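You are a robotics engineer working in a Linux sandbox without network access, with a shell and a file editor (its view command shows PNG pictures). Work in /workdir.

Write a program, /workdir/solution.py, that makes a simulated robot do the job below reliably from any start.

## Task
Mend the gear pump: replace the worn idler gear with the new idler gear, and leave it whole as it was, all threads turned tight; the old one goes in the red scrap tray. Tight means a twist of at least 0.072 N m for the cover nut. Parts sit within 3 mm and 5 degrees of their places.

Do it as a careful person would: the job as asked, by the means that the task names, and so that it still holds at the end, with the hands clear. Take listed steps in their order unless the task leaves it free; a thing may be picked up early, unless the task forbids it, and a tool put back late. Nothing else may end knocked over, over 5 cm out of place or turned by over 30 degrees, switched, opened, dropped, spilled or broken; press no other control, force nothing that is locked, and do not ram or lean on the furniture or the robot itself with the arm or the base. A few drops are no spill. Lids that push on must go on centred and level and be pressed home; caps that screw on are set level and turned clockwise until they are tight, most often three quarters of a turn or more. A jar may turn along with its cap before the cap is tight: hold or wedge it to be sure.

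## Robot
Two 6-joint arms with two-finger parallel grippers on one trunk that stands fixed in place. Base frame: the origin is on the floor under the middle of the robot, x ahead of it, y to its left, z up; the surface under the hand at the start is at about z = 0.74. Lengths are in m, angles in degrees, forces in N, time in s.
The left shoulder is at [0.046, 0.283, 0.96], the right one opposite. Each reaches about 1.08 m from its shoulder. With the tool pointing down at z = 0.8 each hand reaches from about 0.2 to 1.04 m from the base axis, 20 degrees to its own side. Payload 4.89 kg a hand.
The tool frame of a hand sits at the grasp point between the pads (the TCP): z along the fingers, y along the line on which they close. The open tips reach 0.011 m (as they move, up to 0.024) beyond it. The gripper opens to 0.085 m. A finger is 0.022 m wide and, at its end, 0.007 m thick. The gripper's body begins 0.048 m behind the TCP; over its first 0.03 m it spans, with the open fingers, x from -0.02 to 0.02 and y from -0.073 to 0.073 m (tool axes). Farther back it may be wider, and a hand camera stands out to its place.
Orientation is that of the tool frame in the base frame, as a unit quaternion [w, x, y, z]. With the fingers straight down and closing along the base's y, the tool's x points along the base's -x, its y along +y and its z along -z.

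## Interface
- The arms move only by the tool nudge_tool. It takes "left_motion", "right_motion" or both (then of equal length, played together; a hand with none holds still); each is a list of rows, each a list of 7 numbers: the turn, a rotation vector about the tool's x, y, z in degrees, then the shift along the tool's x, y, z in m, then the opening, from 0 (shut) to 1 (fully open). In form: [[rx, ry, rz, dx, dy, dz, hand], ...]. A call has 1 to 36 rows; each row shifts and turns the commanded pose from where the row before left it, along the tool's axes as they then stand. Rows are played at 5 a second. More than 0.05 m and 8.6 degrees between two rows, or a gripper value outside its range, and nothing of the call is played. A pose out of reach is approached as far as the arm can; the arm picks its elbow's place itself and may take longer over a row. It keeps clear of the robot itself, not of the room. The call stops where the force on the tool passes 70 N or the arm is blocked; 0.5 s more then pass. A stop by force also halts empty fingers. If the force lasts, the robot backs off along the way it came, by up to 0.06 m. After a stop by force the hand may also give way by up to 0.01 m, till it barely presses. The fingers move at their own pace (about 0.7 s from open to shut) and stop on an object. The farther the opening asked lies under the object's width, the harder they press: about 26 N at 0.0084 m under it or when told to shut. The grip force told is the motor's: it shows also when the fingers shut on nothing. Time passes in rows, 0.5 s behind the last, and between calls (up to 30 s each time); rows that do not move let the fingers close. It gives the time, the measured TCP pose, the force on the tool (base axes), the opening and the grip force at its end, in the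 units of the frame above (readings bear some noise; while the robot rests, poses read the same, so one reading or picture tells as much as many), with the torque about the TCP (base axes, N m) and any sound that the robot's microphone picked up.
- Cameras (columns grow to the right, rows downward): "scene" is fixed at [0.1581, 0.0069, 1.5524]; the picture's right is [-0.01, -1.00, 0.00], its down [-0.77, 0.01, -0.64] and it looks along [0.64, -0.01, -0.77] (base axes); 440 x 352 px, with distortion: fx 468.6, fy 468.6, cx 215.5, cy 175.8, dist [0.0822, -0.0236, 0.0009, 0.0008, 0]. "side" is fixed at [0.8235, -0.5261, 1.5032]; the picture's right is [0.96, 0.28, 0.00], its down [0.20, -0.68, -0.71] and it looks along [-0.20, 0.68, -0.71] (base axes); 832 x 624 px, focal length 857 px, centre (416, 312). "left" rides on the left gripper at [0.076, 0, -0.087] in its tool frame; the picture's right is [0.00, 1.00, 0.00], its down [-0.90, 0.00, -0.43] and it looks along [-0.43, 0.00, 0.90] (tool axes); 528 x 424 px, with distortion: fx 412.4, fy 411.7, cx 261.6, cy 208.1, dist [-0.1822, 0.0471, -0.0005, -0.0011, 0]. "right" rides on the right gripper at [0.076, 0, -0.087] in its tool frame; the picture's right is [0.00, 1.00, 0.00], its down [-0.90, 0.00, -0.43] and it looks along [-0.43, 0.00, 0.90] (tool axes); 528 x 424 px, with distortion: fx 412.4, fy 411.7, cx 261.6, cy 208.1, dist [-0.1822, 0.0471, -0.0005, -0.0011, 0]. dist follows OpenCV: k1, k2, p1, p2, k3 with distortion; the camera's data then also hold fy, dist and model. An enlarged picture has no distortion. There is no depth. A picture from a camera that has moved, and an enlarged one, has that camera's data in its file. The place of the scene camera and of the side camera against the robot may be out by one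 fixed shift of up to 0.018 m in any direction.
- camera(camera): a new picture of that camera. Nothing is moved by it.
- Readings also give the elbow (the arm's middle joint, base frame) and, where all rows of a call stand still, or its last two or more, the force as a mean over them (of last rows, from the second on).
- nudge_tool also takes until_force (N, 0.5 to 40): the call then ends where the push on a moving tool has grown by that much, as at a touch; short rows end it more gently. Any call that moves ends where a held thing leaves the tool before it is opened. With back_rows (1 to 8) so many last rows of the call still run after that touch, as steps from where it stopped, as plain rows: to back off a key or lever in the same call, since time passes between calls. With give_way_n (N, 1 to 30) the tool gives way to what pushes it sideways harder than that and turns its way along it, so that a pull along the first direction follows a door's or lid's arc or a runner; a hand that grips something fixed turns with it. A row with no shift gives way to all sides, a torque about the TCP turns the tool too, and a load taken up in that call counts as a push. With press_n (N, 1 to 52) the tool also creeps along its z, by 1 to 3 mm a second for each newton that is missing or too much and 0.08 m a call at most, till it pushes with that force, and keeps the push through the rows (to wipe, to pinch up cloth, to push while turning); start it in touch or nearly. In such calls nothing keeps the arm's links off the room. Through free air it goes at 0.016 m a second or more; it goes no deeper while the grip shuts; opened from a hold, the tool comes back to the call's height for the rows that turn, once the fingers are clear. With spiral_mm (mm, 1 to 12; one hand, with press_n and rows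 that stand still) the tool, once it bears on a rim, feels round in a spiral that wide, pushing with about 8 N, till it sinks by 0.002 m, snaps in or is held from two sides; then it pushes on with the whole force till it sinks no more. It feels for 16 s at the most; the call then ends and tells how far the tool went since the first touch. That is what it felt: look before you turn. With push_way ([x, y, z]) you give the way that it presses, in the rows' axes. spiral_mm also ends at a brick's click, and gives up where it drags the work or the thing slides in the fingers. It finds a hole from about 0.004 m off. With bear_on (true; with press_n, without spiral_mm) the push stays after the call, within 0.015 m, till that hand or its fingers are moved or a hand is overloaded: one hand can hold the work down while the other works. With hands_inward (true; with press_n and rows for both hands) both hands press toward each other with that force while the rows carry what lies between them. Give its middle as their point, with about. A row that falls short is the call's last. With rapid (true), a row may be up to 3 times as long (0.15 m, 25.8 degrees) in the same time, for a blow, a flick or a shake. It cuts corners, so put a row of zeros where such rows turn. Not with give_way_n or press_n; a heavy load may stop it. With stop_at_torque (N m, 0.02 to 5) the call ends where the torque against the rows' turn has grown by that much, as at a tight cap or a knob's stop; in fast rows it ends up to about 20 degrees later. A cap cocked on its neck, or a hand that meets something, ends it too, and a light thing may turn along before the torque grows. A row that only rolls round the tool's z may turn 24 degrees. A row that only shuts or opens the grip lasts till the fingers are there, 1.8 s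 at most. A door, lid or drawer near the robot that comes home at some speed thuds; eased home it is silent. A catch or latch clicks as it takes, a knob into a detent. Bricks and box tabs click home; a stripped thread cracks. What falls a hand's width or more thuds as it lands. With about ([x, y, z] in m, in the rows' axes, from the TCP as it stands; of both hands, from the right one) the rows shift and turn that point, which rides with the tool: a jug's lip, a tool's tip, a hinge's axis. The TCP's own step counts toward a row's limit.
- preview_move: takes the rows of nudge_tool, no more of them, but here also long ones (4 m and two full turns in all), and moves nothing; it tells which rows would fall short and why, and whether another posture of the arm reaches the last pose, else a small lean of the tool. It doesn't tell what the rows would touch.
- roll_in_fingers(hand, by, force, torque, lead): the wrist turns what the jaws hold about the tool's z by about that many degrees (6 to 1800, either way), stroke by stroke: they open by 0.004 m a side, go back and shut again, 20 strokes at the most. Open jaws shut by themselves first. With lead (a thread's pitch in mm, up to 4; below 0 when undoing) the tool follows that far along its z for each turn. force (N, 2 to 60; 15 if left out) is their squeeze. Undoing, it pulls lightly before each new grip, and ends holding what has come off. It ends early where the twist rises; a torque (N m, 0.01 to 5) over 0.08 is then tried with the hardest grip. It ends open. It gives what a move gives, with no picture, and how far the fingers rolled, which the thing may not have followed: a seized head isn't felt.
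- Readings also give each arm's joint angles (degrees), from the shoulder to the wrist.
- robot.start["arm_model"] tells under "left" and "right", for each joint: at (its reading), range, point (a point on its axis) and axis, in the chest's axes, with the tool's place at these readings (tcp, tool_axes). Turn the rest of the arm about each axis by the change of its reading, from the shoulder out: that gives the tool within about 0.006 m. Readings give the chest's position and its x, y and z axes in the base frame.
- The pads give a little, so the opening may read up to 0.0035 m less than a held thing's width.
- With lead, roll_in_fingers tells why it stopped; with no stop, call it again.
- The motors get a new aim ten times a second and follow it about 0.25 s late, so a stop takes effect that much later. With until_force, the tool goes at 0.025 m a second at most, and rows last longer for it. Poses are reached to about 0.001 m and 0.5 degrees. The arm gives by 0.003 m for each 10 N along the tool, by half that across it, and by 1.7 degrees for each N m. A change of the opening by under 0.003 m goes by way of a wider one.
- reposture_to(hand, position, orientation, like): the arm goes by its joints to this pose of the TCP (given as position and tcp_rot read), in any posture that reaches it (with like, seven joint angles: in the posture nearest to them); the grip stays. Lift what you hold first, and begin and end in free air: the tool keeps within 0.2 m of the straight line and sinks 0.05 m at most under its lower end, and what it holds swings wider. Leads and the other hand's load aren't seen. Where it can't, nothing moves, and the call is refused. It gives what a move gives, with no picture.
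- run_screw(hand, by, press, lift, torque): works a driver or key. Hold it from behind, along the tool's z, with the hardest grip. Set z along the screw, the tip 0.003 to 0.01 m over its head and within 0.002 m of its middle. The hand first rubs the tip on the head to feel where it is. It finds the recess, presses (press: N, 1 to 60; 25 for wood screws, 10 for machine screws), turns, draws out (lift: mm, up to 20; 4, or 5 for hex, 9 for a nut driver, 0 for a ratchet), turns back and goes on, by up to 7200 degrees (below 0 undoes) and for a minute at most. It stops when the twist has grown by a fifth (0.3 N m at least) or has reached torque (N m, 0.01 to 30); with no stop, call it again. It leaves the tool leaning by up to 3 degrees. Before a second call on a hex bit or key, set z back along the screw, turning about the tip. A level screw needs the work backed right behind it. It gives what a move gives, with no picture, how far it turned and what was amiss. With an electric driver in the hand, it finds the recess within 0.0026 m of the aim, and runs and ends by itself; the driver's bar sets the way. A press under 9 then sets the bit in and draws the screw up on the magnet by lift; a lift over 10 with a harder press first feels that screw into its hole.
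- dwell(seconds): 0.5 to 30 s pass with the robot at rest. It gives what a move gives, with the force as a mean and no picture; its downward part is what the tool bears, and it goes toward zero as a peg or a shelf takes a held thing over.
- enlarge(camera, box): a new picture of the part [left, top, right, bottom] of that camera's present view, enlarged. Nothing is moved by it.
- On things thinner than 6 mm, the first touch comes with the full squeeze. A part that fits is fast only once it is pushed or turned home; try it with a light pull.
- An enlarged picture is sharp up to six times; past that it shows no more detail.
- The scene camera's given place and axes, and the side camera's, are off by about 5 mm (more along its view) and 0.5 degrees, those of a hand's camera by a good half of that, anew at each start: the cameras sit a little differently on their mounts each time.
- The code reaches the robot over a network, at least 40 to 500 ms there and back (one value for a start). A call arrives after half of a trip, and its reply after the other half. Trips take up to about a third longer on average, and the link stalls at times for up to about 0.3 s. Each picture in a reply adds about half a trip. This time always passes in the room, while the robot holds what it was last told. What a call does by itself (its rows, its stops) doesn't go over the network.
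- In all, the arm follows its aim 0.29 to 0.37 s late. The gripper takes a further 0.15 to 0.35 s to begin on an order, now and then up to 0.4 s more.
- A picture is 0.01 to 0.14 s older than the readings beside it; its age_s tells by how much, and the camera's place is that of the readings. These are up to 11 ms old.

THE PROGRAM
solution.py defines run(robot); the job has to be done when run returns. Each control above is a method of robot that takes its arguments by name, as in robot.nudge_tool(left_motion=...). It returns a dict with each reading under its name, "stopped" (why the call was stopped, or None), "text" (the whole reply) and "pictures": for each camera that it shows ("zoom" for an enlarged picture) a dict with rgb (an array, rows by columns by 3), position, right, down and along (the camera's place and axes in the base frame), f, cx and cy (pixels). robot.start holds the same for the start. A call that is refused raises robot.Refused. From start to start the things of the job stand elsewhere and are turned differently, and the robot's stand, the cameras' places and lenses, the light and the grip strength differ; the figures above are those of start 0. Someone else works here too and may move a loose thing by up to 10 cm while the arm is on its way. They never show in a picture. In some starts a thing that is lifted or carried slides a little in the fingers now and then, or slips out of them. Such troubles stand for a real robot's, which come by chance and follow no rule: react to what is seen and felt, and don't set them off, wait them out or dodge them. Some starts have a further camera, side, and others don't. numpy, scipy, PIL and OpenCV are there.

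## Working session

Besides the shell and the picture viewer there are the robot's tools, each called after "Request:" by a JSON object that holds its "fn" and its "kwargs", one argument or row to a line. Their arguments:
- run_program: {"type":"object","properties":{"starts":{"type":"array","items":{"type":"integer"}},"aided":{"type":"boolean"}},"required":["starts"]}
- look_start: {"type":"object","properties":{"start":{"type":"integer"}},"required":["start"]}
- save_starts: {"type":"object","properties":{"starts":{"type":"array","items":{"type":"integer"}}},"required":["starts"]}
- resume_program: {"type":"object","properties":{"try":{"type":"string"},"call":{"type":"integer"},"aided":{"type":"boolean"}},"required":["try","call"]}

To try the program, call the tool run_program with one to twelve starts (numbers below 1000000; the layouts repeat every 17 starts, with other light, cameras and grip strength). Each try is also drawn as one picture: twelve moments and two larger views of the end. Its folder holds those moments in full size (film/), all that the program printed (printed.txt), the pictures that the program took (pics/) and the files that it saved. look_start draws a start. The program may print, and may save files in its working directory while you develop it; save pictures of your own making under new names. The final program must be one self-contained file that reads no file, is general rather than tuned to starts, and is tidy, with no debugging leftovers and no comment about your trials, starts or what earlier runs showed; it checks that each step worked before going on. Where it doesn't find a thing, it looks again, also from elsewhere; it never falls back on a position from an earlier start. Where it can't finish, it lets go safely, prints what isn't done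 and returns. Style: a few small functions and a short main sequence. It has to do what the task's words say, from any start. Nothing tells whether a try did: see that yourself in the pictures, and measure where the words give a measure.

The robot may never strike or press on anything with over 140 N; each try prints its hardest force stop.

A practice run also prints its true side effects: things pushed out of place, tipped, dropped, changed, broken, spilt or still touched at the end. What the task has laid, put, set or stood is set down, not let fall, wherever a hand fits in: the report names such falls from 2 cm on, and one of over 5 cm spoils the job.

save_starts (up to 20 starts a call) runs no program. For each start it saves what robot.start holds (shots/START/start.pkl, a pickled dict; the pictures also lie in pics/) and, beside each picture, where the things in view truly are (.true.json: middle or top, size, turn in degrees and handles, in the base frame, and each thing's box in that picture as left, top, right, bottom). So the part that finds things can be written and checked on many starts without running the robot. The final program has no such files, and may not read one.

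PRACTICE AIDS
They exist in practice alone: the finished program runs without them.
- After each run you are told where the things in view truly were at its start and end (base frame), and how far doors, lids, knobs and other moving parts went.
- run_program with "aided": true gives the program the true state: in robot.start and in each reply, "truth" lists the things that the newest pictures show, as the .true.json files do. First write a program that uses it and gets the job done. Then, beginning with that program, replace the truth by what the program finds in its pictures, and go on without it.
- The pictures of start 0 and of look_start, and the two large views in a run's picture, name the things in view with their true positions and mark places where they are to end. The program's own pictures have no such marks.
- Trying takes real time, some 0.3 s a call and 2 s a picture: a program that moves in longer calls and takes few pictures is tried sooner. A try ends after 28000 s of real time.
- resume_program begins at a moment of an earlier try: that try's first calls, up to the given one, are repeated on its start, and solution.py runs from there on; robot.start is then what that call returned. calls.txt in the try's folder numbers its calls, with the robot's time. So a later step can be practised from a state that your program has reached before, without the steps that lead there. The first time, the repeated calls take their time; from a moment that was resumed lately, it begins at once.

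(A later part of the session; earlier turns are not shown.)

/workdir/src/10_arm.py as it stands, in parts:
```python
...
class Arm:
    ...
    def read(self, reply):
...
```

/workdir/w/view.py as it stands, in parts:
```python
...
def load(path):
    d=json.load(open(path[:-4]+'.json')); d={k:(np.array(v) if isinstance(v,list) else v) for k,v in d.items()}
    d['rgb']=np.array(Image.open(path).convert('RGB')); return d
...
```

```bash
cd /workdir && ls -la . src w runs | head -120 && cat src/10_arm.py
```

```text
.:
total 44
drwxr-xr-x  8 agent agent  4096 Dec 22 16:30 .
drwxr-xr-x 22 root  root   4096 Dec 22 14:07 ..
drwxr-xr-x  2 agent agent  4096 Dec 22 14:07 pics
drwxr-xr-x 25 agent agent  4096 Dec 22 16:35 runs
drwxr-xr-x 19 agent agent  4096 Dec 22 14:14 shots
-rw-r--r--  1 agent agent 11217 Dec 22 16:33 solution.py
drwxr-xr-x  2 agent agent  4096 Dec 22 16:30 src
drwxr-xr-x  3 agent agent  4096 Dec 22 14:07 start0
drwxr-xr-x  2 agent agent  4096 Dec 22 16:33 w

runs:
total 100
drwxr-xr-x 25 agent agent 4096 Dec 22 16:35 .
drwxr-xr-x  8 agent agent 4096 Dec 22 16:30 ..
drwxr-xr-x  4 agent agent 4096 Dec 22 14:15 002_start1
drwxr-xr-x  4 agent agent 4096 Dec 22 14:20 003_start1
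drwxr-xr-x  4 agent agent 4096 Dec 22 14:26 004_start1
drwxr-xr-x  4 agent agent 4096 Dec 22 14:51 005_start1
drwxr-xr-x  4 agent agent 4096 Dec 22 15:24 006_start2
drwxr-xr-x  4 agent agent 4096 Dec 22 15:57 007_start2
drwxr-xr-x  4 agent agent 4096 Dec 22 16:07 008_start2
drwxr-xr-x  4 agent agent 4096 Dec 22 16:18 009_start2
drwxr-xr-x  4 agent agent 4096 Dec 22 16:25 010_start2
drwxr-xr-x  4 agent agent 4096 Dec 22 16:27 011_start2
drwxr-xr-x  4 agent agent 4096 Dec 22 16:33 012_start27
drwxr-xr-x  4 agent agent 4096 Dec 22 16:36 013_start17
drwxr-xr-x  4 agent agent 4096 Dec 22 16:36 013_start18
drwxr-xr-x  4 agent agent 4096 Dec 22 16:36 013_start19
drwxr-xr-x  4 agent agent 4096 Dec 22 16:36 013_start20
drwxr-xr-x  4 agent agent 4096 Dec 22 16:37 013_start21
drwxr-xr-x  4 agent agent 4096 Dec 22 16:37 013_start22
drwxr-xr-x  4 agent agent 4096 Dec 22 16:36 013_start23
drwxr-xr-x  4 agent agent 4096 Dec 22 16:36 013_start24
drwxr-xr-x  4 agent agent 4096 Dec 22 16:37 013_start25
drwxr-xr-x  4 agent agent 4096 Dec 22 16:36 013_start26
drwxr-xr-x  4 agent agent 4096 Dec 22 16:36 013_start28
drwxr-xr-x  4 agent agent 4096 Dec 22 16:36 013_start29

src:
total 16
drwxr-xr-x 2 agent agent 4096 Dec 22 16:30 .
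drwxr-xr-x 8 agent agent 4096 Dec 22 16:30 ..
-rw-r--r-- 1 agent agent 7268 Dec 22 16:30 10_arm.py

w:
total 4328
drwxr-xr-x 2 agent agent    4096 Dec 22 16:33 .
drwxr-xr-x 8 agent agent    4096 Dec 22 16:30 ..
-rw-r--r-- 1 agent agent    3949 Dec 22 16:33 c1.py
-rw-r--r-- 1 agent agent     934 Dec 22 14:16 e1.py
-rw-r--r-- 1 agent agent     397 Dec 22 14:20 e2.py
-rw-r--r-- 1 agent agent    1032 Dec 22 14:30 e3.py
-rw-r--r-- 1 agent agent    1492 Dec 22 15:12 e4.py
-rw-r--r-- 1 agent agent    1428 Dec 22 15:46 e5.py
-rw-r--r-- 1 agent agent    2571 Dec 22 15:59 e6.py
-rw-r--r-- 1 agent agent     966 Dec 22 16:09 e7.py
-rw-r--r-- 1 agent agent     970 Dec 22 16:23 e8.py
-rw-r--r-- 1 agent agent     748 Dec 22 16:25 e9.py
-rw-r--r-- 1 agent agent    5732 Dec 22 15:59 lib0.py
-rw-r--r-- 1 agent agent 1922332 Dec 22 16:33 m.png
-rw-r--r-- 1 agent agent    1451 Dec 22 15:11 maps.py
-rw-r--r-- 1 agent agent     408 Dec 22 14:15 mont.py
-rw-r--r-- 1 agent agent 2435187 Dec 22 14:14 scenes.png
-rw-r--r-- 1 agent agent    1182 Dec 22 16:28 view.py
"""Mend the gear pump: nuts and cover off, idler gear swapped, cover and nuts on again."""
import cv2
import numpy as np
from scipy import ndimage
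from scipy.optimize import least_squares
from scipy.spatial.transform import Rotation

UP = np.array([0.0, 0.0, 1.0])
FULL_OPENING = 0.085
TIP = 0.0238  # how far the nearly shut fingertips reach beyond the TCP


class Failed(Exception):
    """A step that could not be done."""


def spin(degrees):
    return Rotation.from_euler("z", degrees, degrees=True).as_matrix()


def turn_by(vector):
    return Rotation.from_rotvec(vector).as_matrix()


def turn_of(matrix):
    return Rotation.from_matrix(matrix).as_rotvec()


def wrap(degrees, period=360.0):
    return (degrees + period / 2) % period - period / 2


def at_height(point, z):
    return np.array([point[0], point[1], z])


def pointing_down(yaw, lean=(0.0, 0.0, 0.0)):
    """Tool axes with the fingers down and the camera behind the direction yaw."""
    return turn_by(lean) @ spin(yaw) @ np.diag([-1.0, 1.0, -1.0])


def yaw_and_lean(axes):
    hinge = np.cross(-UP, axes[:, 2])
    lean = hinge / max(np.linalg.norm(hinge), 1e-12) * np.arccos(np.clip(-axes[2, 2], -1, 1))
    level = turn_by(-lean) @ axes
    return np.degrees(np.arctan2(-level[1, 0], -level[0, 0])), lean


class Arm:
    """One arm: its readings, the pose last commanded, and straight moves."""

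    def __init__(self, robot, side):
        self.robot, self.side = robot, side
        self.read(robot.start)
        self.aim, self.aim_axes, self.opening = self.position, self.axes, 1.0
        model = robot.start["arm_model"][side]
        joints = np.array(model["point"]) + robot.start["chest position"]
        tcp = np.array(model["tcp"]) + robot.start["chest position"]
        across = np.array(model["axis"][1])
        links = np.diff(joints[[1, 3, 4]], axis=0)
        self.shoulder = joints[0]
        self.offset = (tcp - joints[0]) @ across
        self.span = np.linalg.norm(links - np.outer(links @ across, across), axis=1).sum()
        self.hand_length = (tcp - joints[5]) @ self.axes[:, 2]
        self.wrist_length = np.linalg.norm(np.cross(tcp - joints[5], self.axes[:, 2]))

    def read(self, reply):
        def get(name):
            return reply[f"{self.side}_{name}"]

        self.position = np.array(get("position"))
        self.axes = Rotation.from_quat(np.roll(get("tcp_rot"), -1)).as_matrix()
        self.width = get("gripper_width")
        self.force = np.array(reply.get(f"{self.side}_mean force", get("wrist_force")))
        self.twist = get("ft_torque")[2]
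        self.stopped = reply["stopped"]

    def heading(self, point):
        """The yaw at which the last joint is in the middle of its range."""
        x, y = (point - self.shoulder)[:2]
        return np.degrees(np.arctan2(y, x) - np.arcsin(np.clip(self.offset / np.hypot(x, y), -1, 1)))

    def nearest_yaw(self, point, yaw, period, wanted=0.0):
        """Of the yaws alike by period, the one nearest to heading + wanted."""
        middle = self.heading(point) + wanted
        return middle + wrap(yaw - middle, period)

    def reaches(self, point, axes):
        wrist = point - axes[:, 2] * self.hand_length
        out = spin(self.heading(wrist))[:, 0]
        link = np.cross(axes[:, 2], np.cross(UP, out))
        way = wrist - link / np.linalg.norm(link) * self.wrist_length - self.shoulder
        return 0.25 < np.hypot(way @ out, way[2]) < self.span - 0.012

    def lean(self, point, degrees):
        """A lean that brings the wrist nearer to the shoulder."""
        return -np.radians(degrees) * spin(self.heading(point))[:, 1]

    def play(self, rows, **options):
        """Play rows of [turn, shift, opening]; tells whether they all ran."""
        rows = [[float(value) for value in row] for row in rows]
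        for first in range(0, len(rows), 36):
            part = rows[first:first + 36]
            self.read(self.robot.nudge_tool(**{f"{self.side}_motion": part}, **options))
            self.opening = part[-1][6]
            if self.stopped:
                self.aim = self.position
                if np.abs(np.array(part)[:, :3]).max() > 0.3:
                    self.aim_axes = self.axes
                return False
            for row in part:
                self.aim = self.aim + self.aim_axes @ row[3:6]
                self.aim_axes = self.aim_axes @ turn_by(np.radians(row[:3]))
        return True

    def rows_to(self, point, axes, step):
        def unwound(place, tool):
            yaw, lean = yaw_and_lean(tool)
            return self.nearest_yaw(place - tool[:, 2] * self.hand_length, yaw, 360), lean

        (yaw0, lean0), (yaw1, lean1) = unwound(self.aim, self.aim_axes), unwound(point, axes)
        count = int(max(np.linalg.norm(point - self.aim) / step, np.linalg.norm(lean1 - lean0) / 0.09)) + 1
        roll = yaw1 - yaw0 - np.clip(yaw1 - yaw0, -6 * count, 6 * count)
        rolls = [[0, 0, -roll / (abs(roll) // 23 + 1), 0, 0, 0, self.opening]] * int(abs(roll) // 23 + 1)
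        # Rolling toward the middle of the joint's range comes first, away from it last.
        roll_first = abs(yaw0 - self.heading(self.aim)) > abs(yaw1 - self.heading(point))
        yaw0, yaw1 = (yaw0 + roll, yaw1) if roll_first else (yaw0, yaw1 - roll)
        tools = [pointing_down(yaw, lean) for yaw, lean in
                 zip(np.linspace(yaw0, yaw1, count + 1), np.linspace(lean0, lean1, count + 1))]
        rows = [[*np.degrees(turn_of(a.T @ b)), *(a.T @ (point - self.aim) / count), self.opening]
                for a, b in zip(tools, tools[1:])]
        return rows if abs(roll) < 1e-6 else rolls + rows if roll_first else rows + rolls

    def still(self, count=1):
        return [[0, 0, 0, 0, 0, 0, self.opening]] * count

    def move(self, point, axes=None, width=None, step=0.04):
        """A straight move through free air; what it misses by corrects the next one."""
        point, axes = np.asarray(point, float), self.aim_axes if axes is None else axes
        if width is not None:
            self.opening = min(width / FULL_OPENING, 1.0)
        if not self.play(self.rows_to(point, axes, step) + self.still(2)):
            return False
        miss = self.position - self.aim
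        self.aim = self.aim + miss * (0.5 if np.linalg.norm(miss) < 0.002 else 0.85)
        self.aim_axes = turn_by(0.4 * turn_of(self.axes @ self.aim_axes.T)) @ self.aim_axes
        return True

    def settle(self, point, axes=None, width=None):
        """Move, and correct until the tool stands as near to the point as its joints allow."""
        axes = self.aim_axes if axes is None else axes
        for _ in range(4):
            if not self.move(point, axes, width):
                return False
            miss = self.position - point
            if np.hypot(*miss[:2]) < 0.00045 and abs(miss[2]) < 0.0012:
                break
        return True

    def feel(self, z, force, step=0.002):
        """Go straight up or down to height z; tells whether something stopped the tool."""
        rows = self.rows_to(at_height(self.aim, z), self.aim_axes, step)
        return not self.play(rows, until_force=force)

    def grip(self, width):
        self.opening = min(width / FULL_OPENING, 1.0)
        self.play(self.still(1))
```

```bash
cd /workdir && cat w/c1.py && cat w/lib0.py && cat w/view.py w/mont.py w/maps.py; nproc; python3 -c "import cv2, scipy, numpy; print(cv2.__version__, scipy.__version__, numpy.__version__)"
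```

```text
import pickle
np.set_printoptions(precision=4, suppress=True, linewidth=200)
def things(T,name): return [t for t in T if t['name']==name]
class Rec:
    def __init__(s,robot): s.robot=robot; s.start=robot.start; s.Refused=robot.Refused; s.truth={}; s.upd(robot.start); s.t=0
    def upd(s,r):
        s.fresh=r.get('truth') or []
        for t in s.fresh: s.truth[t['name']]=t
    def __getattr__(s,n):
        def f(**kw):
            r=getattr(s.robot,n)(**kw); s.upd(r); s.t=r.get('time_s',s.t)
            x=[l for l in r['text'].split('\n') if not l.startswith(('left','right','chest','time','taken')) and 'times;' not in l and 'as much as was asked' not in l]
            if x: print('   !',s.t,x)
            return r
        return f
def run(robot):
    robot=Rec(robot); T=robot.truth; rec=[]
    C=np.array(T['pump cover']['centre']); yaw=T['pump cover']['yaw']; G=np.array(T['new idler gear']['centre'])
    arms=[Arm(robot,s) for s in ('left','right')]
    arms.sort(key=lambda a:max(np.linalg.norm((p-a.shoulder)[:2]) for p in (C,G)))
    a,idle=arms
    sg=1 if idle.side=='left' else -1
    idle.move(at_height(idle.shoulder+[0.36,0.02*sg,0],1.15))
    p0=robot.start['pictures'][a.side]; Rc=np.array([p0['right'],p0['down'],p0['along']]).T
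    mt=a.axes.T@(p0['position']-a.position); ma=a.axes.T@p0['along']
    def shot(tag,P=None,size=None):
        p=robot.camera(camera=a.side)['pictures'][a.side]
        d=dict(tag=tag,p=a.position,R=a.axes,pic=p,truth=robot.fresh,width=a.width,t=robot.t); rec.append(d)
        if P is not None:
            X=np.array([p['right'],p['down'],p['along']])@(P-p['position']); u=np.array([p['cx'],p['cy']])+p['f']*X[:2]/X[2]; h=size*p['f']/X[2]/2
            box=[int(np.clip(b,0,m)) for b,m in zip([u[0]-h*1.245,u[1]-h,u[0]+h*1.245,u[1]+h],(500,400,528,424))]
            d['zoom']=robot.enlarge(camera=a.side,box=box)['pictures']['zoom']
    def view(P,yw,dist,lean=0):
        for l in range(lean,45,5):
            R=pointing_down(yw,a.lean(P,l)); p=P-R@(ma*dist+mt)
            if a.reaches(p,R): break
        ok=a.move(p,R,0.085)
        if not ok or np.linalg.norm(a.position-p)>0.004: print('miss',p,a.position,l)
    try:
        top=at_height(C,0.826); h=a.heading(C)
        view(top+[0.01,-0.012,0],h,0.32); shot('first')
        for y,l in ((-130,0),(-65,22),(0,0),(65,22),(130,0)): view(top,h+y,0.2,l); shot('cal')
        a.move(at_height(a.position,1.0))
        for x in (-0.1,0.17):
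            view(at_height(C+spin(yaw)@[x,-0.025,0],0.74),yaw+90,0.42); shot('map')
        G0=G; G=np.array(T['new idler gear']['centre'])
        for k in range(2):
            hg=a.heading(G); view(at_height(G,0.80),hg+90*k,0.2); G=np.array(T['new idler gear']['centre']); shot('gear',at_height(G,0.80),0.06)
        for l in range(0,30,2):
            R=pointing_down(hg,a.lean(G,l))
            if a.reaches(at_height(G,0.90),R): break
        grasp=at_height(G,0.8065)-R[:,2]*TIP+[0,0,0.011*np.sin(np.radians(l))]
        a.settle(grasp+[0,0,0.05],R,0.03); shot('hover',at_height(G,0.80),0.06)
        if np.linalg.norm(np.array(T['new idler gear']['centre'])-G)>0.002: print('gear moved late',G,T['new idler gear']); return
        a.move(grasp,step=0.015); a.grip(0); print('lean',l,'grip',a.width,'gear moved',G-G0)
        a.feel(grasp[2]+0.02,15,0.004); a.move(grasp+[0,0,0.07]); a.move(grasp+[-0.03,0,0.11])
        def held(tag,z=False):
            shot(tag,a.position+a.axes[:,2]*0.03 if z else None,0.07); t=T['new idler gear']
            print(tag,robot.t,a.width,(a.axes.T@(np.array(t['centre'])-a.position)*1000).round(1),round(wrap(t['yaw']-yaw_and_lean(a.axes)[0])),t['tilt'])
        held('held',True)
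        for x,y,yw in ((0,-0.11,60),(-0.15,-0.1,-60),(0,0,0),(-0.05,-0.11,0)):
            a.move(at_height(C+spin(yaw)@[x,y,0],0.94),spin(yw)@R); held('carry')
    finally:
        pickle.dump(dict(rec=rec,start=robot.start,side=a.side,truth=T),open('rec.pkl','wb'))
import numpy as np, cv2, pickle, time
from scipy.spatial.transform import Rotation as Rot
np.set_printoptions(precision=4, suppress=True, linewidth=200)
R0=np.diag([-1.,1,-1])
def Rz(a): return Rot.from_euler('z',a,degrees=True).as_matrix()
def down(yaw): return Rz(yaw)@R0
def q2R(q): return Rot.from_quat([q[1],q[2],q[3],q[0]]).as_matrix()
class Arm:
    def __init__(s,robot,side):
        s.r=robot; s.side=side; s.last=None; s.take(robot.start); s.open=min(1,s.width/0.085); s.n=0
        s.cp=s.p.copy(); s.cR=s.R.copy()
    def take(s,r):
        if s.side+'_position' in r:
            s.last=r
            s.p=np.array(r[s.side+'_position']); s.R=q2R(r[s.side+'_tcp_rot']); s.width=r[s.side+'_gripper_width']
            s.F=np.array(r[s.side+'_wrist_force']); s.T=np.array(r[s.side+'_ft_torque'])
        if r.get('truth') is not None: s.truth=r['truth']
        return r
    def yaw(s): return np.degrees(np.arctan2(-s.R[1,0],-s.R[0,0]))
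    def st(s,tag=''):
        r=s.last
        print(f"[{tag}] t={r['time_s']} p={s.p} yaw={s.yaw():.1f} z={s.R[:2,2]} F={s.F} T={s.T} w={s.width} ff={r[s.side+'_finger_force']} stop={r['stopped']} j={r[s.side+'_joint angles']}")
    def rows(s,p,R,op,step=0.04,astep=8.,n=None):
        rv=Rot.from_matrix(s.cR.T@R).as_rotvec(degrees=True)
        d=np.asarray(p)-s.cp
        n=n or max(1,int(np.ceil(np.linalg.norm(d)/step)),int(np.ceil(np.linalg.norm(rv)/astep)))
        out=[];Rc=s.cR.copy(); dR=Rot.from_rotvec(rv/n,degrees=True).as_matrix()
        for i in range(n):
            out.append([*(rv/n),*(Rc.T@d/n),op]); Rc=Rc@dR
        return [[float(v) for v in r] for r in out]
    def go(s,p=None,R=None,op=None,step=0.04,astep=8.,n=None,still=0,**kw):
        p=s.cp if p is None else np.asarray(p,float); R=s.cR if R is None else R
        if op is not None: s.open=op
        rows=s.rows(p,R,s.open,step,astep,n)+[[0,0,0,0,0,0,s.open]]*still
        while rows:
            r=s.take(s.r.nudge_tool(**{s.side+'_motion':rows[:36]},**kw)); rows=rows[36:]
            if r['stopped']: break
        if r['stopped'] or 'press_n' in kw or 'give_way_n' in kw: s.sync()
        else: s.cp=p.copy(); s.cR=R.copy()
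        return r
    def sync(s): s.cp=s.p.copy(); s.cR=s.R.copy()
    def roll(s,**kw):
        r=s.take(s.r.roll_in_fingers(hand=s.side,**kw)); s.sync(); return r
    def pic(s,cam=None,box=None):
        cam=cam or s.side
        if box is None:
            r=s.take(s.r.camera(camera=cam)); return r['pictures'][cam]
        H,W=s.r.start['pictures'][cam]['rgb'].shape[:2] if cam in s.r.start['pictures'] else {'side':(624,832)}.get(cam,(424,528)); r=s.take(s.r.enlarge(camera=cam,box=[int(np.clip(b,0,m)) for b,m in zip(box,(W-20,H-20,W,H))])); return r['pictures']['zoom']
def project(pic,P):
    P=np.atleast_2d(P)-pic['position']
    x=P@pic['right']/(P@pic['along']); y=P@pic['down']/(P@pic['along'])
    if 'dist' in pic:
        k1,k2,p1,p2,k3=pic['dist']; r2=x*x+y*y; g=1+k1*r2+k2*r2**2+k3*r2**3
        x,y=x*g+2*p1*x*y+p2*(r2+2*x*x), y*g+p1*(r2+2*y*y)+2*p2*x*y
    return np.c_[pic['cx']+pic['f']*x,pic['cy']+pic.get('fy',pic['f'])*y]
def zoom(a,cam,ref,P,size):
    u=project(ref,P)[0]; h=size*ref['f']/np.linalg.norm(np.asarray(P)-ref['position'])/2
    return a.pic(cam,[u[0]-h*1.25,u[1]-h,u[0]+h*1.25,u[1]+h])
def things(T,name): return [t for t in T if t['name']==name]
def tail(r): print('   ',[l for l in r['text'].split('\n') if not l.startswith(('left_','right_','chest','time'))])
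def uyaw(a):
    j=a.last[a.side+'_joint angles']; g=(j[0]-j[6]) if a.side=='right' else (j[6]-j[0])
    return g+(a.yaw()-g+180)%360-180
def goy(a,p,yaw,**kw):
    y0=uyaw(a); p=np.array(p,float); p0=a.cp.copy()
    if abs(yaw-y0)>170:
        a.go((p0+p)/2,down((y0+yaw)/2),**kw)
    return a.go(p,down(yaw),**kw)
def fine(a,p,R,n=2):
    p=np.array(p,float)
    for i in range(n):
        e=p-a.p; dR=R@a.R.T
        if np.linalg.norm(e)<0.0002 and Rot.from_matrix(dR).magnitude()<0.002: break
        a.go(a.cp+e,dR@a.cR,still=1)
    a.st('fine'); print('   err',(a.p-p)*1000)
def brief(a,tag=''):
    r=a.last; m=r.get(a.side+'_mean force')
    print(f"[{tag}] t={r['time_s']} p={a.p} yaw={uyaw(a):.1f} z={(a.R[:2,2]*1000).round(0)} F={m or a.F} Tz={a.T[2]} w={a.width} ff={r[a.side+'_finger_force']} {(r['stopped'] or '')[:70]}", r.get('sound',''))
Arm.st=brief
def raw(a,rows,**kw):
    r=a.take(a.r.nudge_tool(**{a.side+'_motion':[[float(v) for v in x] for x in rows]},**kw))
    if r['stopped'] or 'press_n' in kw: a.sync()
    else:
        for x in rows:
            a.cp=a.cp+a.cR@np.array(x[3:6]); a.cR=a.cR@Rot.from_rotvec(x[:3],degrees=True).as_matrix()
    a.open=rows[-1][6]
    return r
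def turn(by,lead,op,n=None):
    n=n or int(np.ceil(abs(by)/24)); return [[0,0,by/n,0,0,lead*by/360/n,op]]*n
def grip(op): return [[0,0,0,0,0,0,op]]
def dz(d,op): return [[0,0,0,0,0,d,op]]
def unscrew(a,first=7,fresh=True):
    for k in range(12):
        rows=(grip(0.27)+turn(300,0,0.27) if k or not fresh else [])+grip(0)+turn(-300,0.00125,0)
        r=raw(a,rows); a.st(f'stroke{k}')
        if k+1>=first:
            c=a.cp.copy()
            r=raw(a,dz(-0.0015,0)*6,until_force=8); a.st('tug')
            if not r['stopped']: break
            a.go(c)
def settle(a,p,R,n=3,gain=1.0):
    p=np.array(p,float); log=[]
    for i in range(n+1):
        e=p-a.p; rv=Rot.from_matrix(R@a.R.T).as_rotvec()
        log.append(f"{(e*1000).round(1)}{np.degrees(rv).round(1)}")
        if i==n or np.linalg.norm(e[:2])<0.0002: break
        a.go(a.cp+e*gain,Rot.from_rotvec(rv*(np.abs(rv)>0.006)).as_matrix()@a.cR,still=1)
    print('   settle',' '.join(log))
def tr(a,name): print('   truth',[(t['centre'],t['yaw'],t['tilt']) for t in things(a.truth,name)])
exec(open('w/lib0.py').read())
import json
from PIL import Image
def load(path):
    d=json.load(open(path[:-4]+'.json')); d={k:(np.array(v) if isinstance(v,list) else v) for k,v in d.items()}
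    d['rgb']=np.array(Image.open(path).convert('RGB')); return d
def topv(pic,C,z,size=0.11,res=0.0002,grid=0.01):
    g=np.arange(-size/2,size/2,res); X,Y=np.meshgrid(g,-g)
    u=project(pic,np.c_[X.ravel()+C[0],Y.ravel()+C[1],0*X.ravel()+z]).astype(np.float32).reshape(X.shape+(2,))
    im=cv2.remap(pic['rgb'],u[...,0],u[...,1],cv2.INTER_CUBIC)
    if grid:
        for k in np.arange(-20,21)*grid:
            i=int(round((k+size/2)/res))
            for l in np.arange(-20,21)*grid:
                j=int(round((l+size/2)/res))
                if 0<=i<len(g) and 0<=j<len(g): cv2.circle(im,(i,j),1,(255,0,255) if k and l else (255,255,0),-1)
    return im
def show(ims,n,name='w/m.png'):
    ims=list(ims); h=max(i.shape[0] for i in ims); w=max(i.shape[1] for i in ims)
    ims=[np.pad(i,((0,h-i.shape[0]),(0,w-i.shape[1]),(0,0))) for i in ims]
    while len(ims)%n: ims.append(ims[0]*0)
    Image.fromarray(np.vstack([np.hstack(ims[k:k+n]) for k in range(0,len(ims),n)])).save(name)
import sys
from PIL import Image
out=sys.argv[1]; n=int(sys.argv[2]); sc=float(sys.argv[3]); fs=sys.argv[4:]
ims=[Image.open(f).convert('RGB') for f in fs]
ims=[i.resize((int(i.width*sc),int(i.height*sc)),Image.LANCZOS) for i in ims]
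w=max(i.width for i in ims); h=max(i.height for i in ims)
W=Image.new('RGB',(w*n,h*((len(ims)+n-1)//n)))
for k,i in enumerate(ims): W.paste(i,(w*(k%n),h*(k//n)))
W.save(out)
exec(open('w/lib0.py').read())
import json,glob
from PIL import Image
def truth(i):
    T={}
    for f in glob.glob(f'shots/{i}/pics/*.true.json'):
        for t in json.load(open(f))['things']: T[(t['name'],tuple(t.get('centre',t.get('top'))))]=t
    return list(T.values())
if __name__=='__main__':
  ims=[]
  for i in range(17):
    s=pickle.load(open(f'shots/{i}/start.pkl','rb')); T=truth(i)
    c=things(T,'pump cover')[0]; C=np.array(c['centre']); C[2]=0.74; R=Rz(c['yaw'])
    xs=np.arange(-0.45,0.55,0.003); ys=np.arange(0.5,-0.3,-0.003)
    X,Y=np.meshgrid(xs,ys); P=C+np.c_[X.ravel(),Y.ravel(),0*X.ravel()]@R.T
    out=np.zeros(X.shape+(3,),np.uint8); green=np.zeros(X.shape,bool)
    for k in ['scene','side']:
        p=s['pictures'][k]; u=project(p,P).astype(np.float32).reshape(X.shape+(2,))
        im=cv2.remap(p['rgb'],u[...,0],u[...,1],cv2.INTER_LINEAR)
        f=im.astype(float); g=(f[...,1]>1.15*f[...,0])&(f[...,1]>1.05*f[...,2])
        m=(out.sum(2)==0)|(g&~green); out[m]=im[m]; green|=g
    cv2.putText(out,str(i),(5,20),0,0.7,(255,255,0),2)
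    cv2.circle(out,(150,167),3,(255,0,255),-1)
    ims.append(out)
    print(i,[ (n[:6],((np.array(t['centre'])-C)@R)[:2].round(3).tolist(),t['yaw']-c['yaw']) for n in ['new idler gear','red scrap tray','leaflet'] for t in things(T,n)], 'base',((-C)@R)[:2].round(2))
  ims.append(ims[0]*0)
  Image.fromarray(np.vstack([np.hstack(ims[k*6:k*6+6]) for k in range(3)])).save('w/m.png')
2
4.12.0 1.16.1 2.3.5
```

```bash
cd /workdir && cat > w/data.py <<'EOF'
import pickle,glob,numpy as np,cv2
from PIL import Image
np.set_printoptions(precision=4, suppress=True, linewidth=200)
DIRS=sorted(glob.glob('runs/013_start*'))+['runs/012_start27']
def rec(d): return pickle.load(open(d+'/rec.pkl','rb'))
def show(ims,n,name='w/m.png',sc=1):
    ims=[np.asarray(i) for i in ims]
    ims=[np.dstack([i]*3) if i.ndim==2 else i for i in ims]
    ims=[(i*255 if i.dtype==bool else i).astype(np.uint8) for i in ims]
    h=max(i.shape[0] for i in ims); w=max(i.shape[1] for i in ims)
    ims=[np.pad(i,((0,h-i.shape[0]),(0,w-i.shape[1]),(0,0))) for i in ims]
    while len(ims)%n: ims.append(ims[0]*0)
    im=np.vstack([np.hstack(ims[k:k+n]) for k in range(0,len(ims),n)])
    if sc!=1: im=cv2.resize(im,None,fx=sc,fy=sc,interpolation=cv2.INTER_AREA if sc<1 else cv2.INTER_CUBIC)
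    Image.fromarray(im).save(name)
EOF
python3 - <<'EOF'
exec(open('w/data.py').read())
r=rec('runs/013_start18')
print([x['tag'] for x in r['rec']]); print(r['rec'][1]['pic'].keys()); print({k:v for k,v in r['rec'][1]['pic'].items() if k!='rgb'})
print({k:v for k,v in r['rec'][8]['zoom'].items() if k!='rgb'}, r['rec'][8]['zoom']['rgb'].shape)
for t in r['rec'][1]['truth']: print(t)
show([x['pic']['rgb'] for x in r['rec'][:12]],3)
EOF
```

```text
['first', 'cal', 'cal', 'cal', 'cal', 'cal', 'map', 'map', 'gear', 'gear', 'hover', 'held', 'carry', 'carry', 'carry', 'carry']
dict_keys(['position', 'right', 'down', 'along', 'f', 'cx', 'cy', 'fy', 'dist', 'model', 'age_s', 'rgb'])
{'position': array([0.756 , 0.0767, 1.0062]), 'right': array([ 0.9519, -0.3067, -0.0011]), 'down': array([-0.2763, -0.859 ,  0.4311]), 'along': array([-0.1331, -0.4101, -0.9023]), 'f': 412.4, 'cx': 261.6, 'cy': 208.1, 'fy': 411.7, 'dist': array([-0.1822,  0.0471, -0.0005, -0.0011,  0.    ]), 'model': 'radial', 'age_s': 0.022}
{'position': array([ 0.7531, -0.0923,  0.9822]), 'right': array([-0.2592,  0.9658,  0.001 ]), 'down': array([0.8738, 0.2341, 0.4263]), 'along': array([ 0.4114,  0.1114, -0.9046]), 'f': 1407.9, 'cx': 274.7, 'cy': 209.2, 'age_s': 0.039} (425, 528, 3)
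{'name': 'new idler gear', 'centre': [0.837, -0.071, 0.79], 'size': [0.037, 0.036, 0.052], 'yaw': -43.0, 'tilt': 0, 'foot_top_z': [0.764, 0.816]}
{'name': 'pump cover', 'centre': [0.73, -0.006, 0.827], 'size': [0.098, 0.078, 0.019], 'yaw': -45.0, 'tilt': 0, 'foot_top_z': [0.818, 0.837]}
{'name': 'cover nut', 'centre': [0.68, 0.001, 0.836], 'size': [0.016, 0.016, 0.02], 'yaw': -45.0, 'tilt': 0, 'foot_top_z': [0.826, 0.846]}
{'name': 'cover nut', 'centre': [0.723, 0.044, 0.836], 'size': [0.016, 0.016, 0.02], 'yaw': -45.0, 'tilt': 0, 'foot_top_z': [0.826, 0.846]}
{'name': 'cover nut', 'centre': [0.737, -0.055, 0.836], 'size': [0.016, 0.016, 0.02], 'yaw': -45.0, 'tilt': 0, 'foot_top_z': [0.826, 0.846]}
{'name': 'cover nut', 'centre': [0.779, -0.013, 0.836], 'size': [0.016, 0.016, 0.02], 'yaw': -45.0, 'tilt': 0, 'foot_top_z': [0.826, 0.846]}
{'name': 'scrap', 'top': [0.59, 0.103, 0.744], 'size': [0.114, 0.144], 'yaw': -24.0}
{'name': 'red scrap tray', 'centre': [0.59, 0.103, 0.755], 'size': [0.12, 0.15, 0.03], 'yaw': -24.0, 'tilt': 0, 'foot_top_z': [0.74, 0.77]}
{'name': 'gear block', 'centre': [0.881, -0.112, 0.758], 'size': [0.17, 0.05, 0.036], 'yaw': -43.0, 'tilt': 0, 'foot_top_z': [0.74, 0.776]}
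{'name': 'leaflet', 'centre': [0.972, 0.121, 0.873], 'size': [0.42, 0.193, 0.265], 'yaw': -48.0, 'tilt': 0, 'foot_top_z': [0.74, 1.005]}
```

View /workdir/w/m.png

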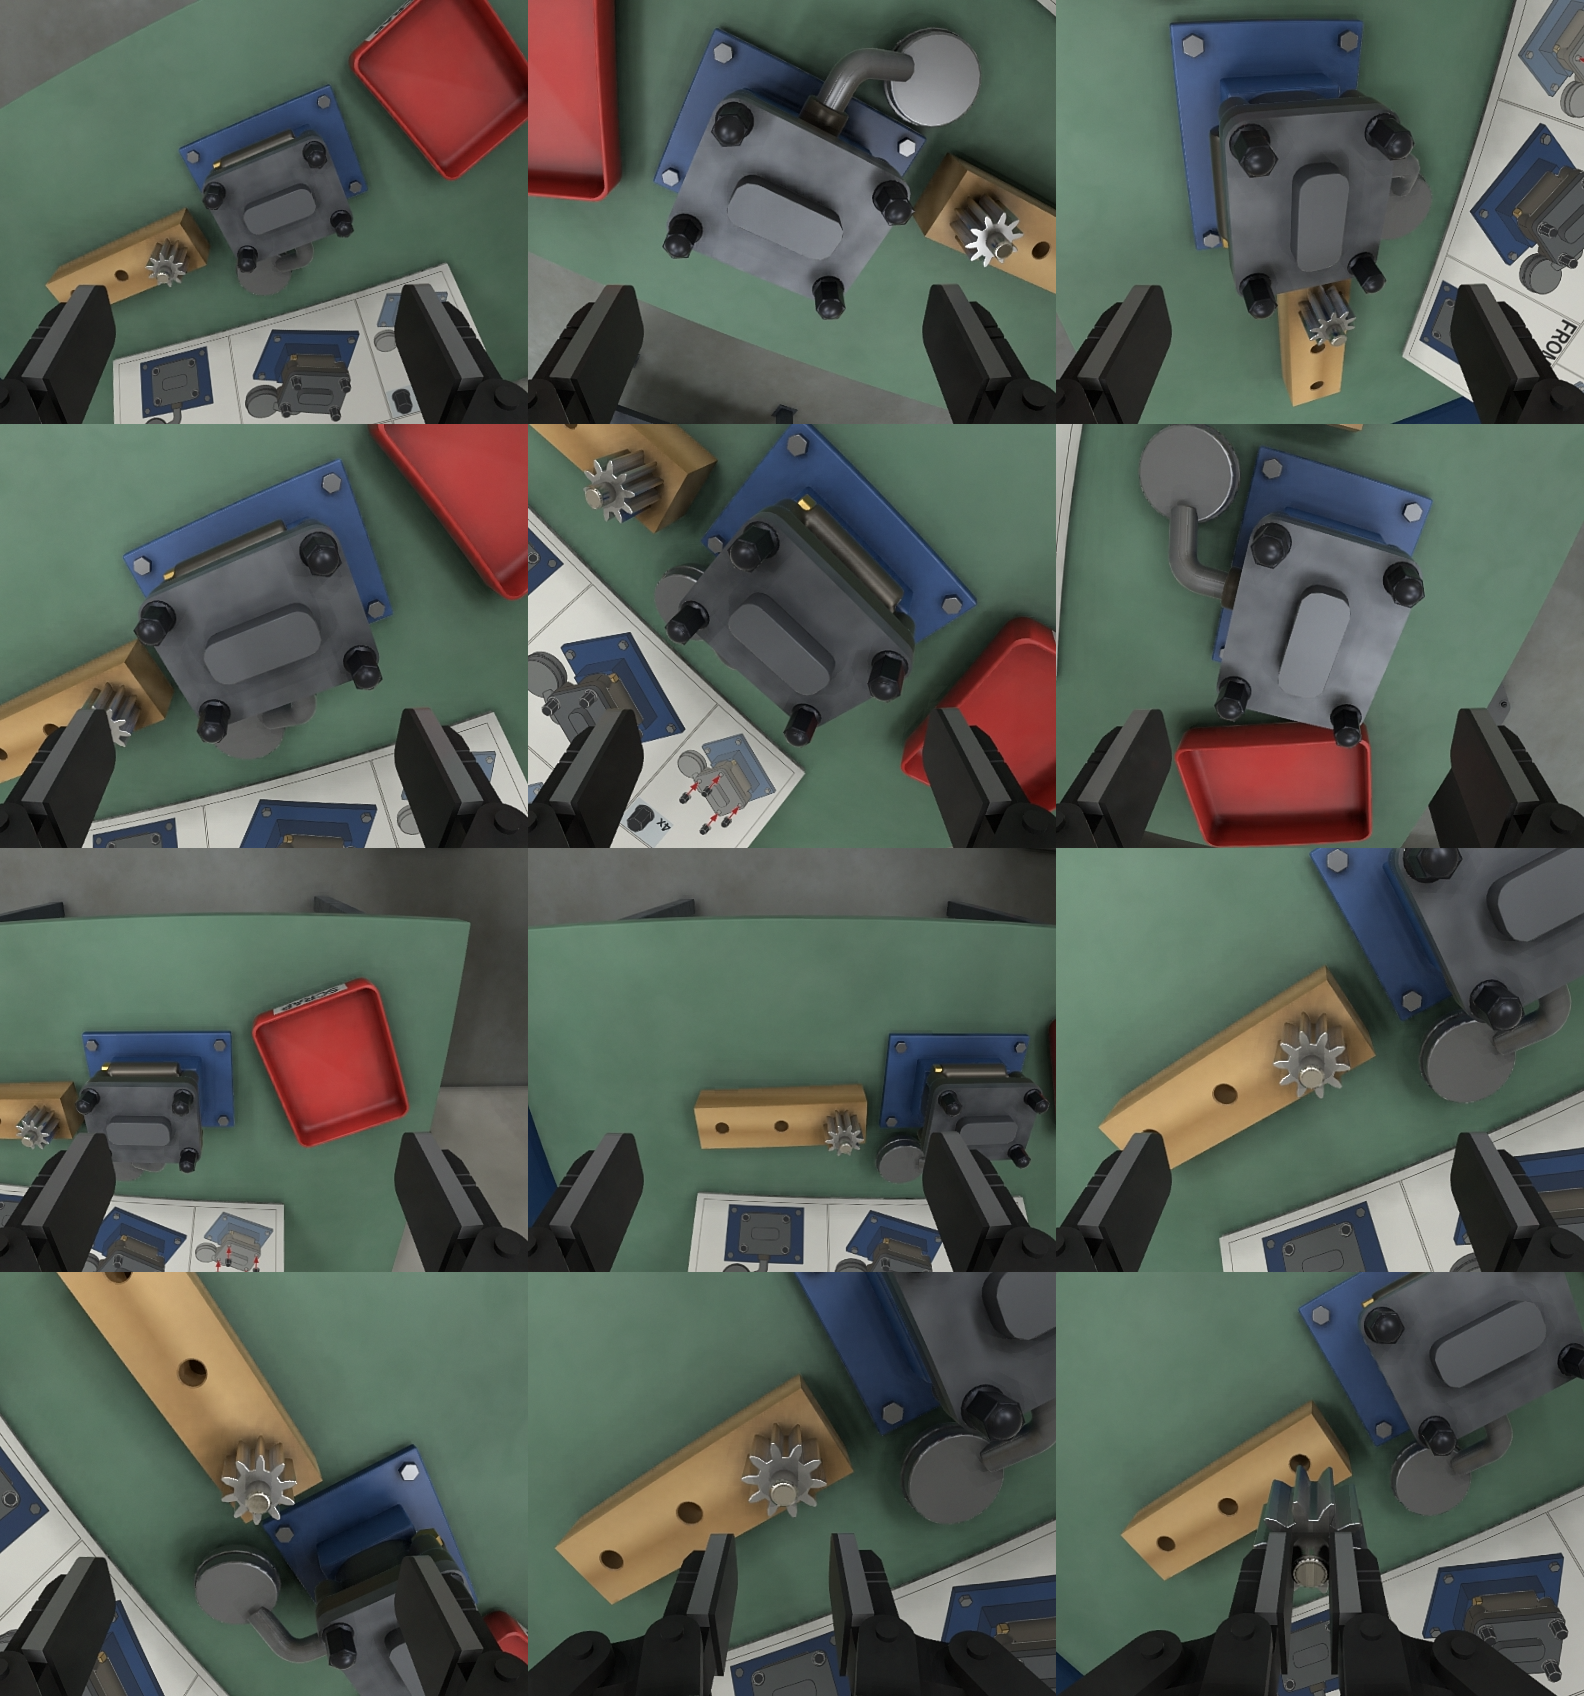

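```bash
cd /workdir && ls runs/007_start2/pics/*.png runs/008_start2/pics/*.png runs/005_start1/pics/*.png | tr '\n' ' '; python3 w/mont.py w/m.png 4 0.75 $(ls runs/007_start2/pics/*.png | tail -16)
```

```text
runs/005_start1/pics/025_right.png runs/005_start1/pics/026_zoom.png runs/005_start1/pics/032_right.png runs/005_start1/pics/046_right.png runs/005_start1/pics/047_zoom.png runs/005_start1/pics/052_right.png runs/005_start1/pics/066_right.png runs/005_start1/pics/067_zoom.png runs/005_start1/pics/072_right.png runs/005_start1/pics/084_right.png runs/005_start1/pics/085_zoom.png runs/005_start1/pics/090_right.png runs/005_start1/pics/092_right.png runs/005_start1/pics/093_zoom.png runs/007_start2/pics/107_left.png runs/007_start2/pics/111_left.png runs/007_start2/pics/119_left.png runs/007_start2/pics/121_left.png runs/007_start2/pics/122_zoom.png runs/007_start2/pics/124_left.png runs/007_start2/pics/125_zoom.png runs/007_start2/pics/127_left.png runs/007_start2/pics/128_zoom.png runs/008_start2/pics/137_left.png runs/008_start2/pics/138_zoom.png runs/008_start2/pics/144_left.png runs/008_start2/pics/146_left.png runs/008_start2/pics/147_zoom.png runs/008_start2/pics/152_left.png runs/008_start2/pics/153_zoom.png runs/008_start2/pics/159_left.png runs/008_start2/pics/160_zoom.png runs/008_start2/pics/165_left.png runs/008_start2/pics/166_zoom.png runs/008_start2/pics/176_left.png runs/008_start2/pics/177_zoom.png runs/008_start2/pics/179_left.png runs/008_start2/pics/182_left.png runs/008_start2/pics/183_zoom.png runs/008_start2/pics/189_left.png runs/008_start2/pics/194_left.png runs/008_start2/pics/199_left.png runs/008_start2/pics/201_left.png runs/008_start2/pics/204_left.png runs/008_start2/pics/211_left.png runs/008_start2/pics/212_zoom.png runs/008_start2/pics/220_left.png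 runs/008_start2/pics/221_zoom.png runs/008_start2/pics/223_left.png 
```

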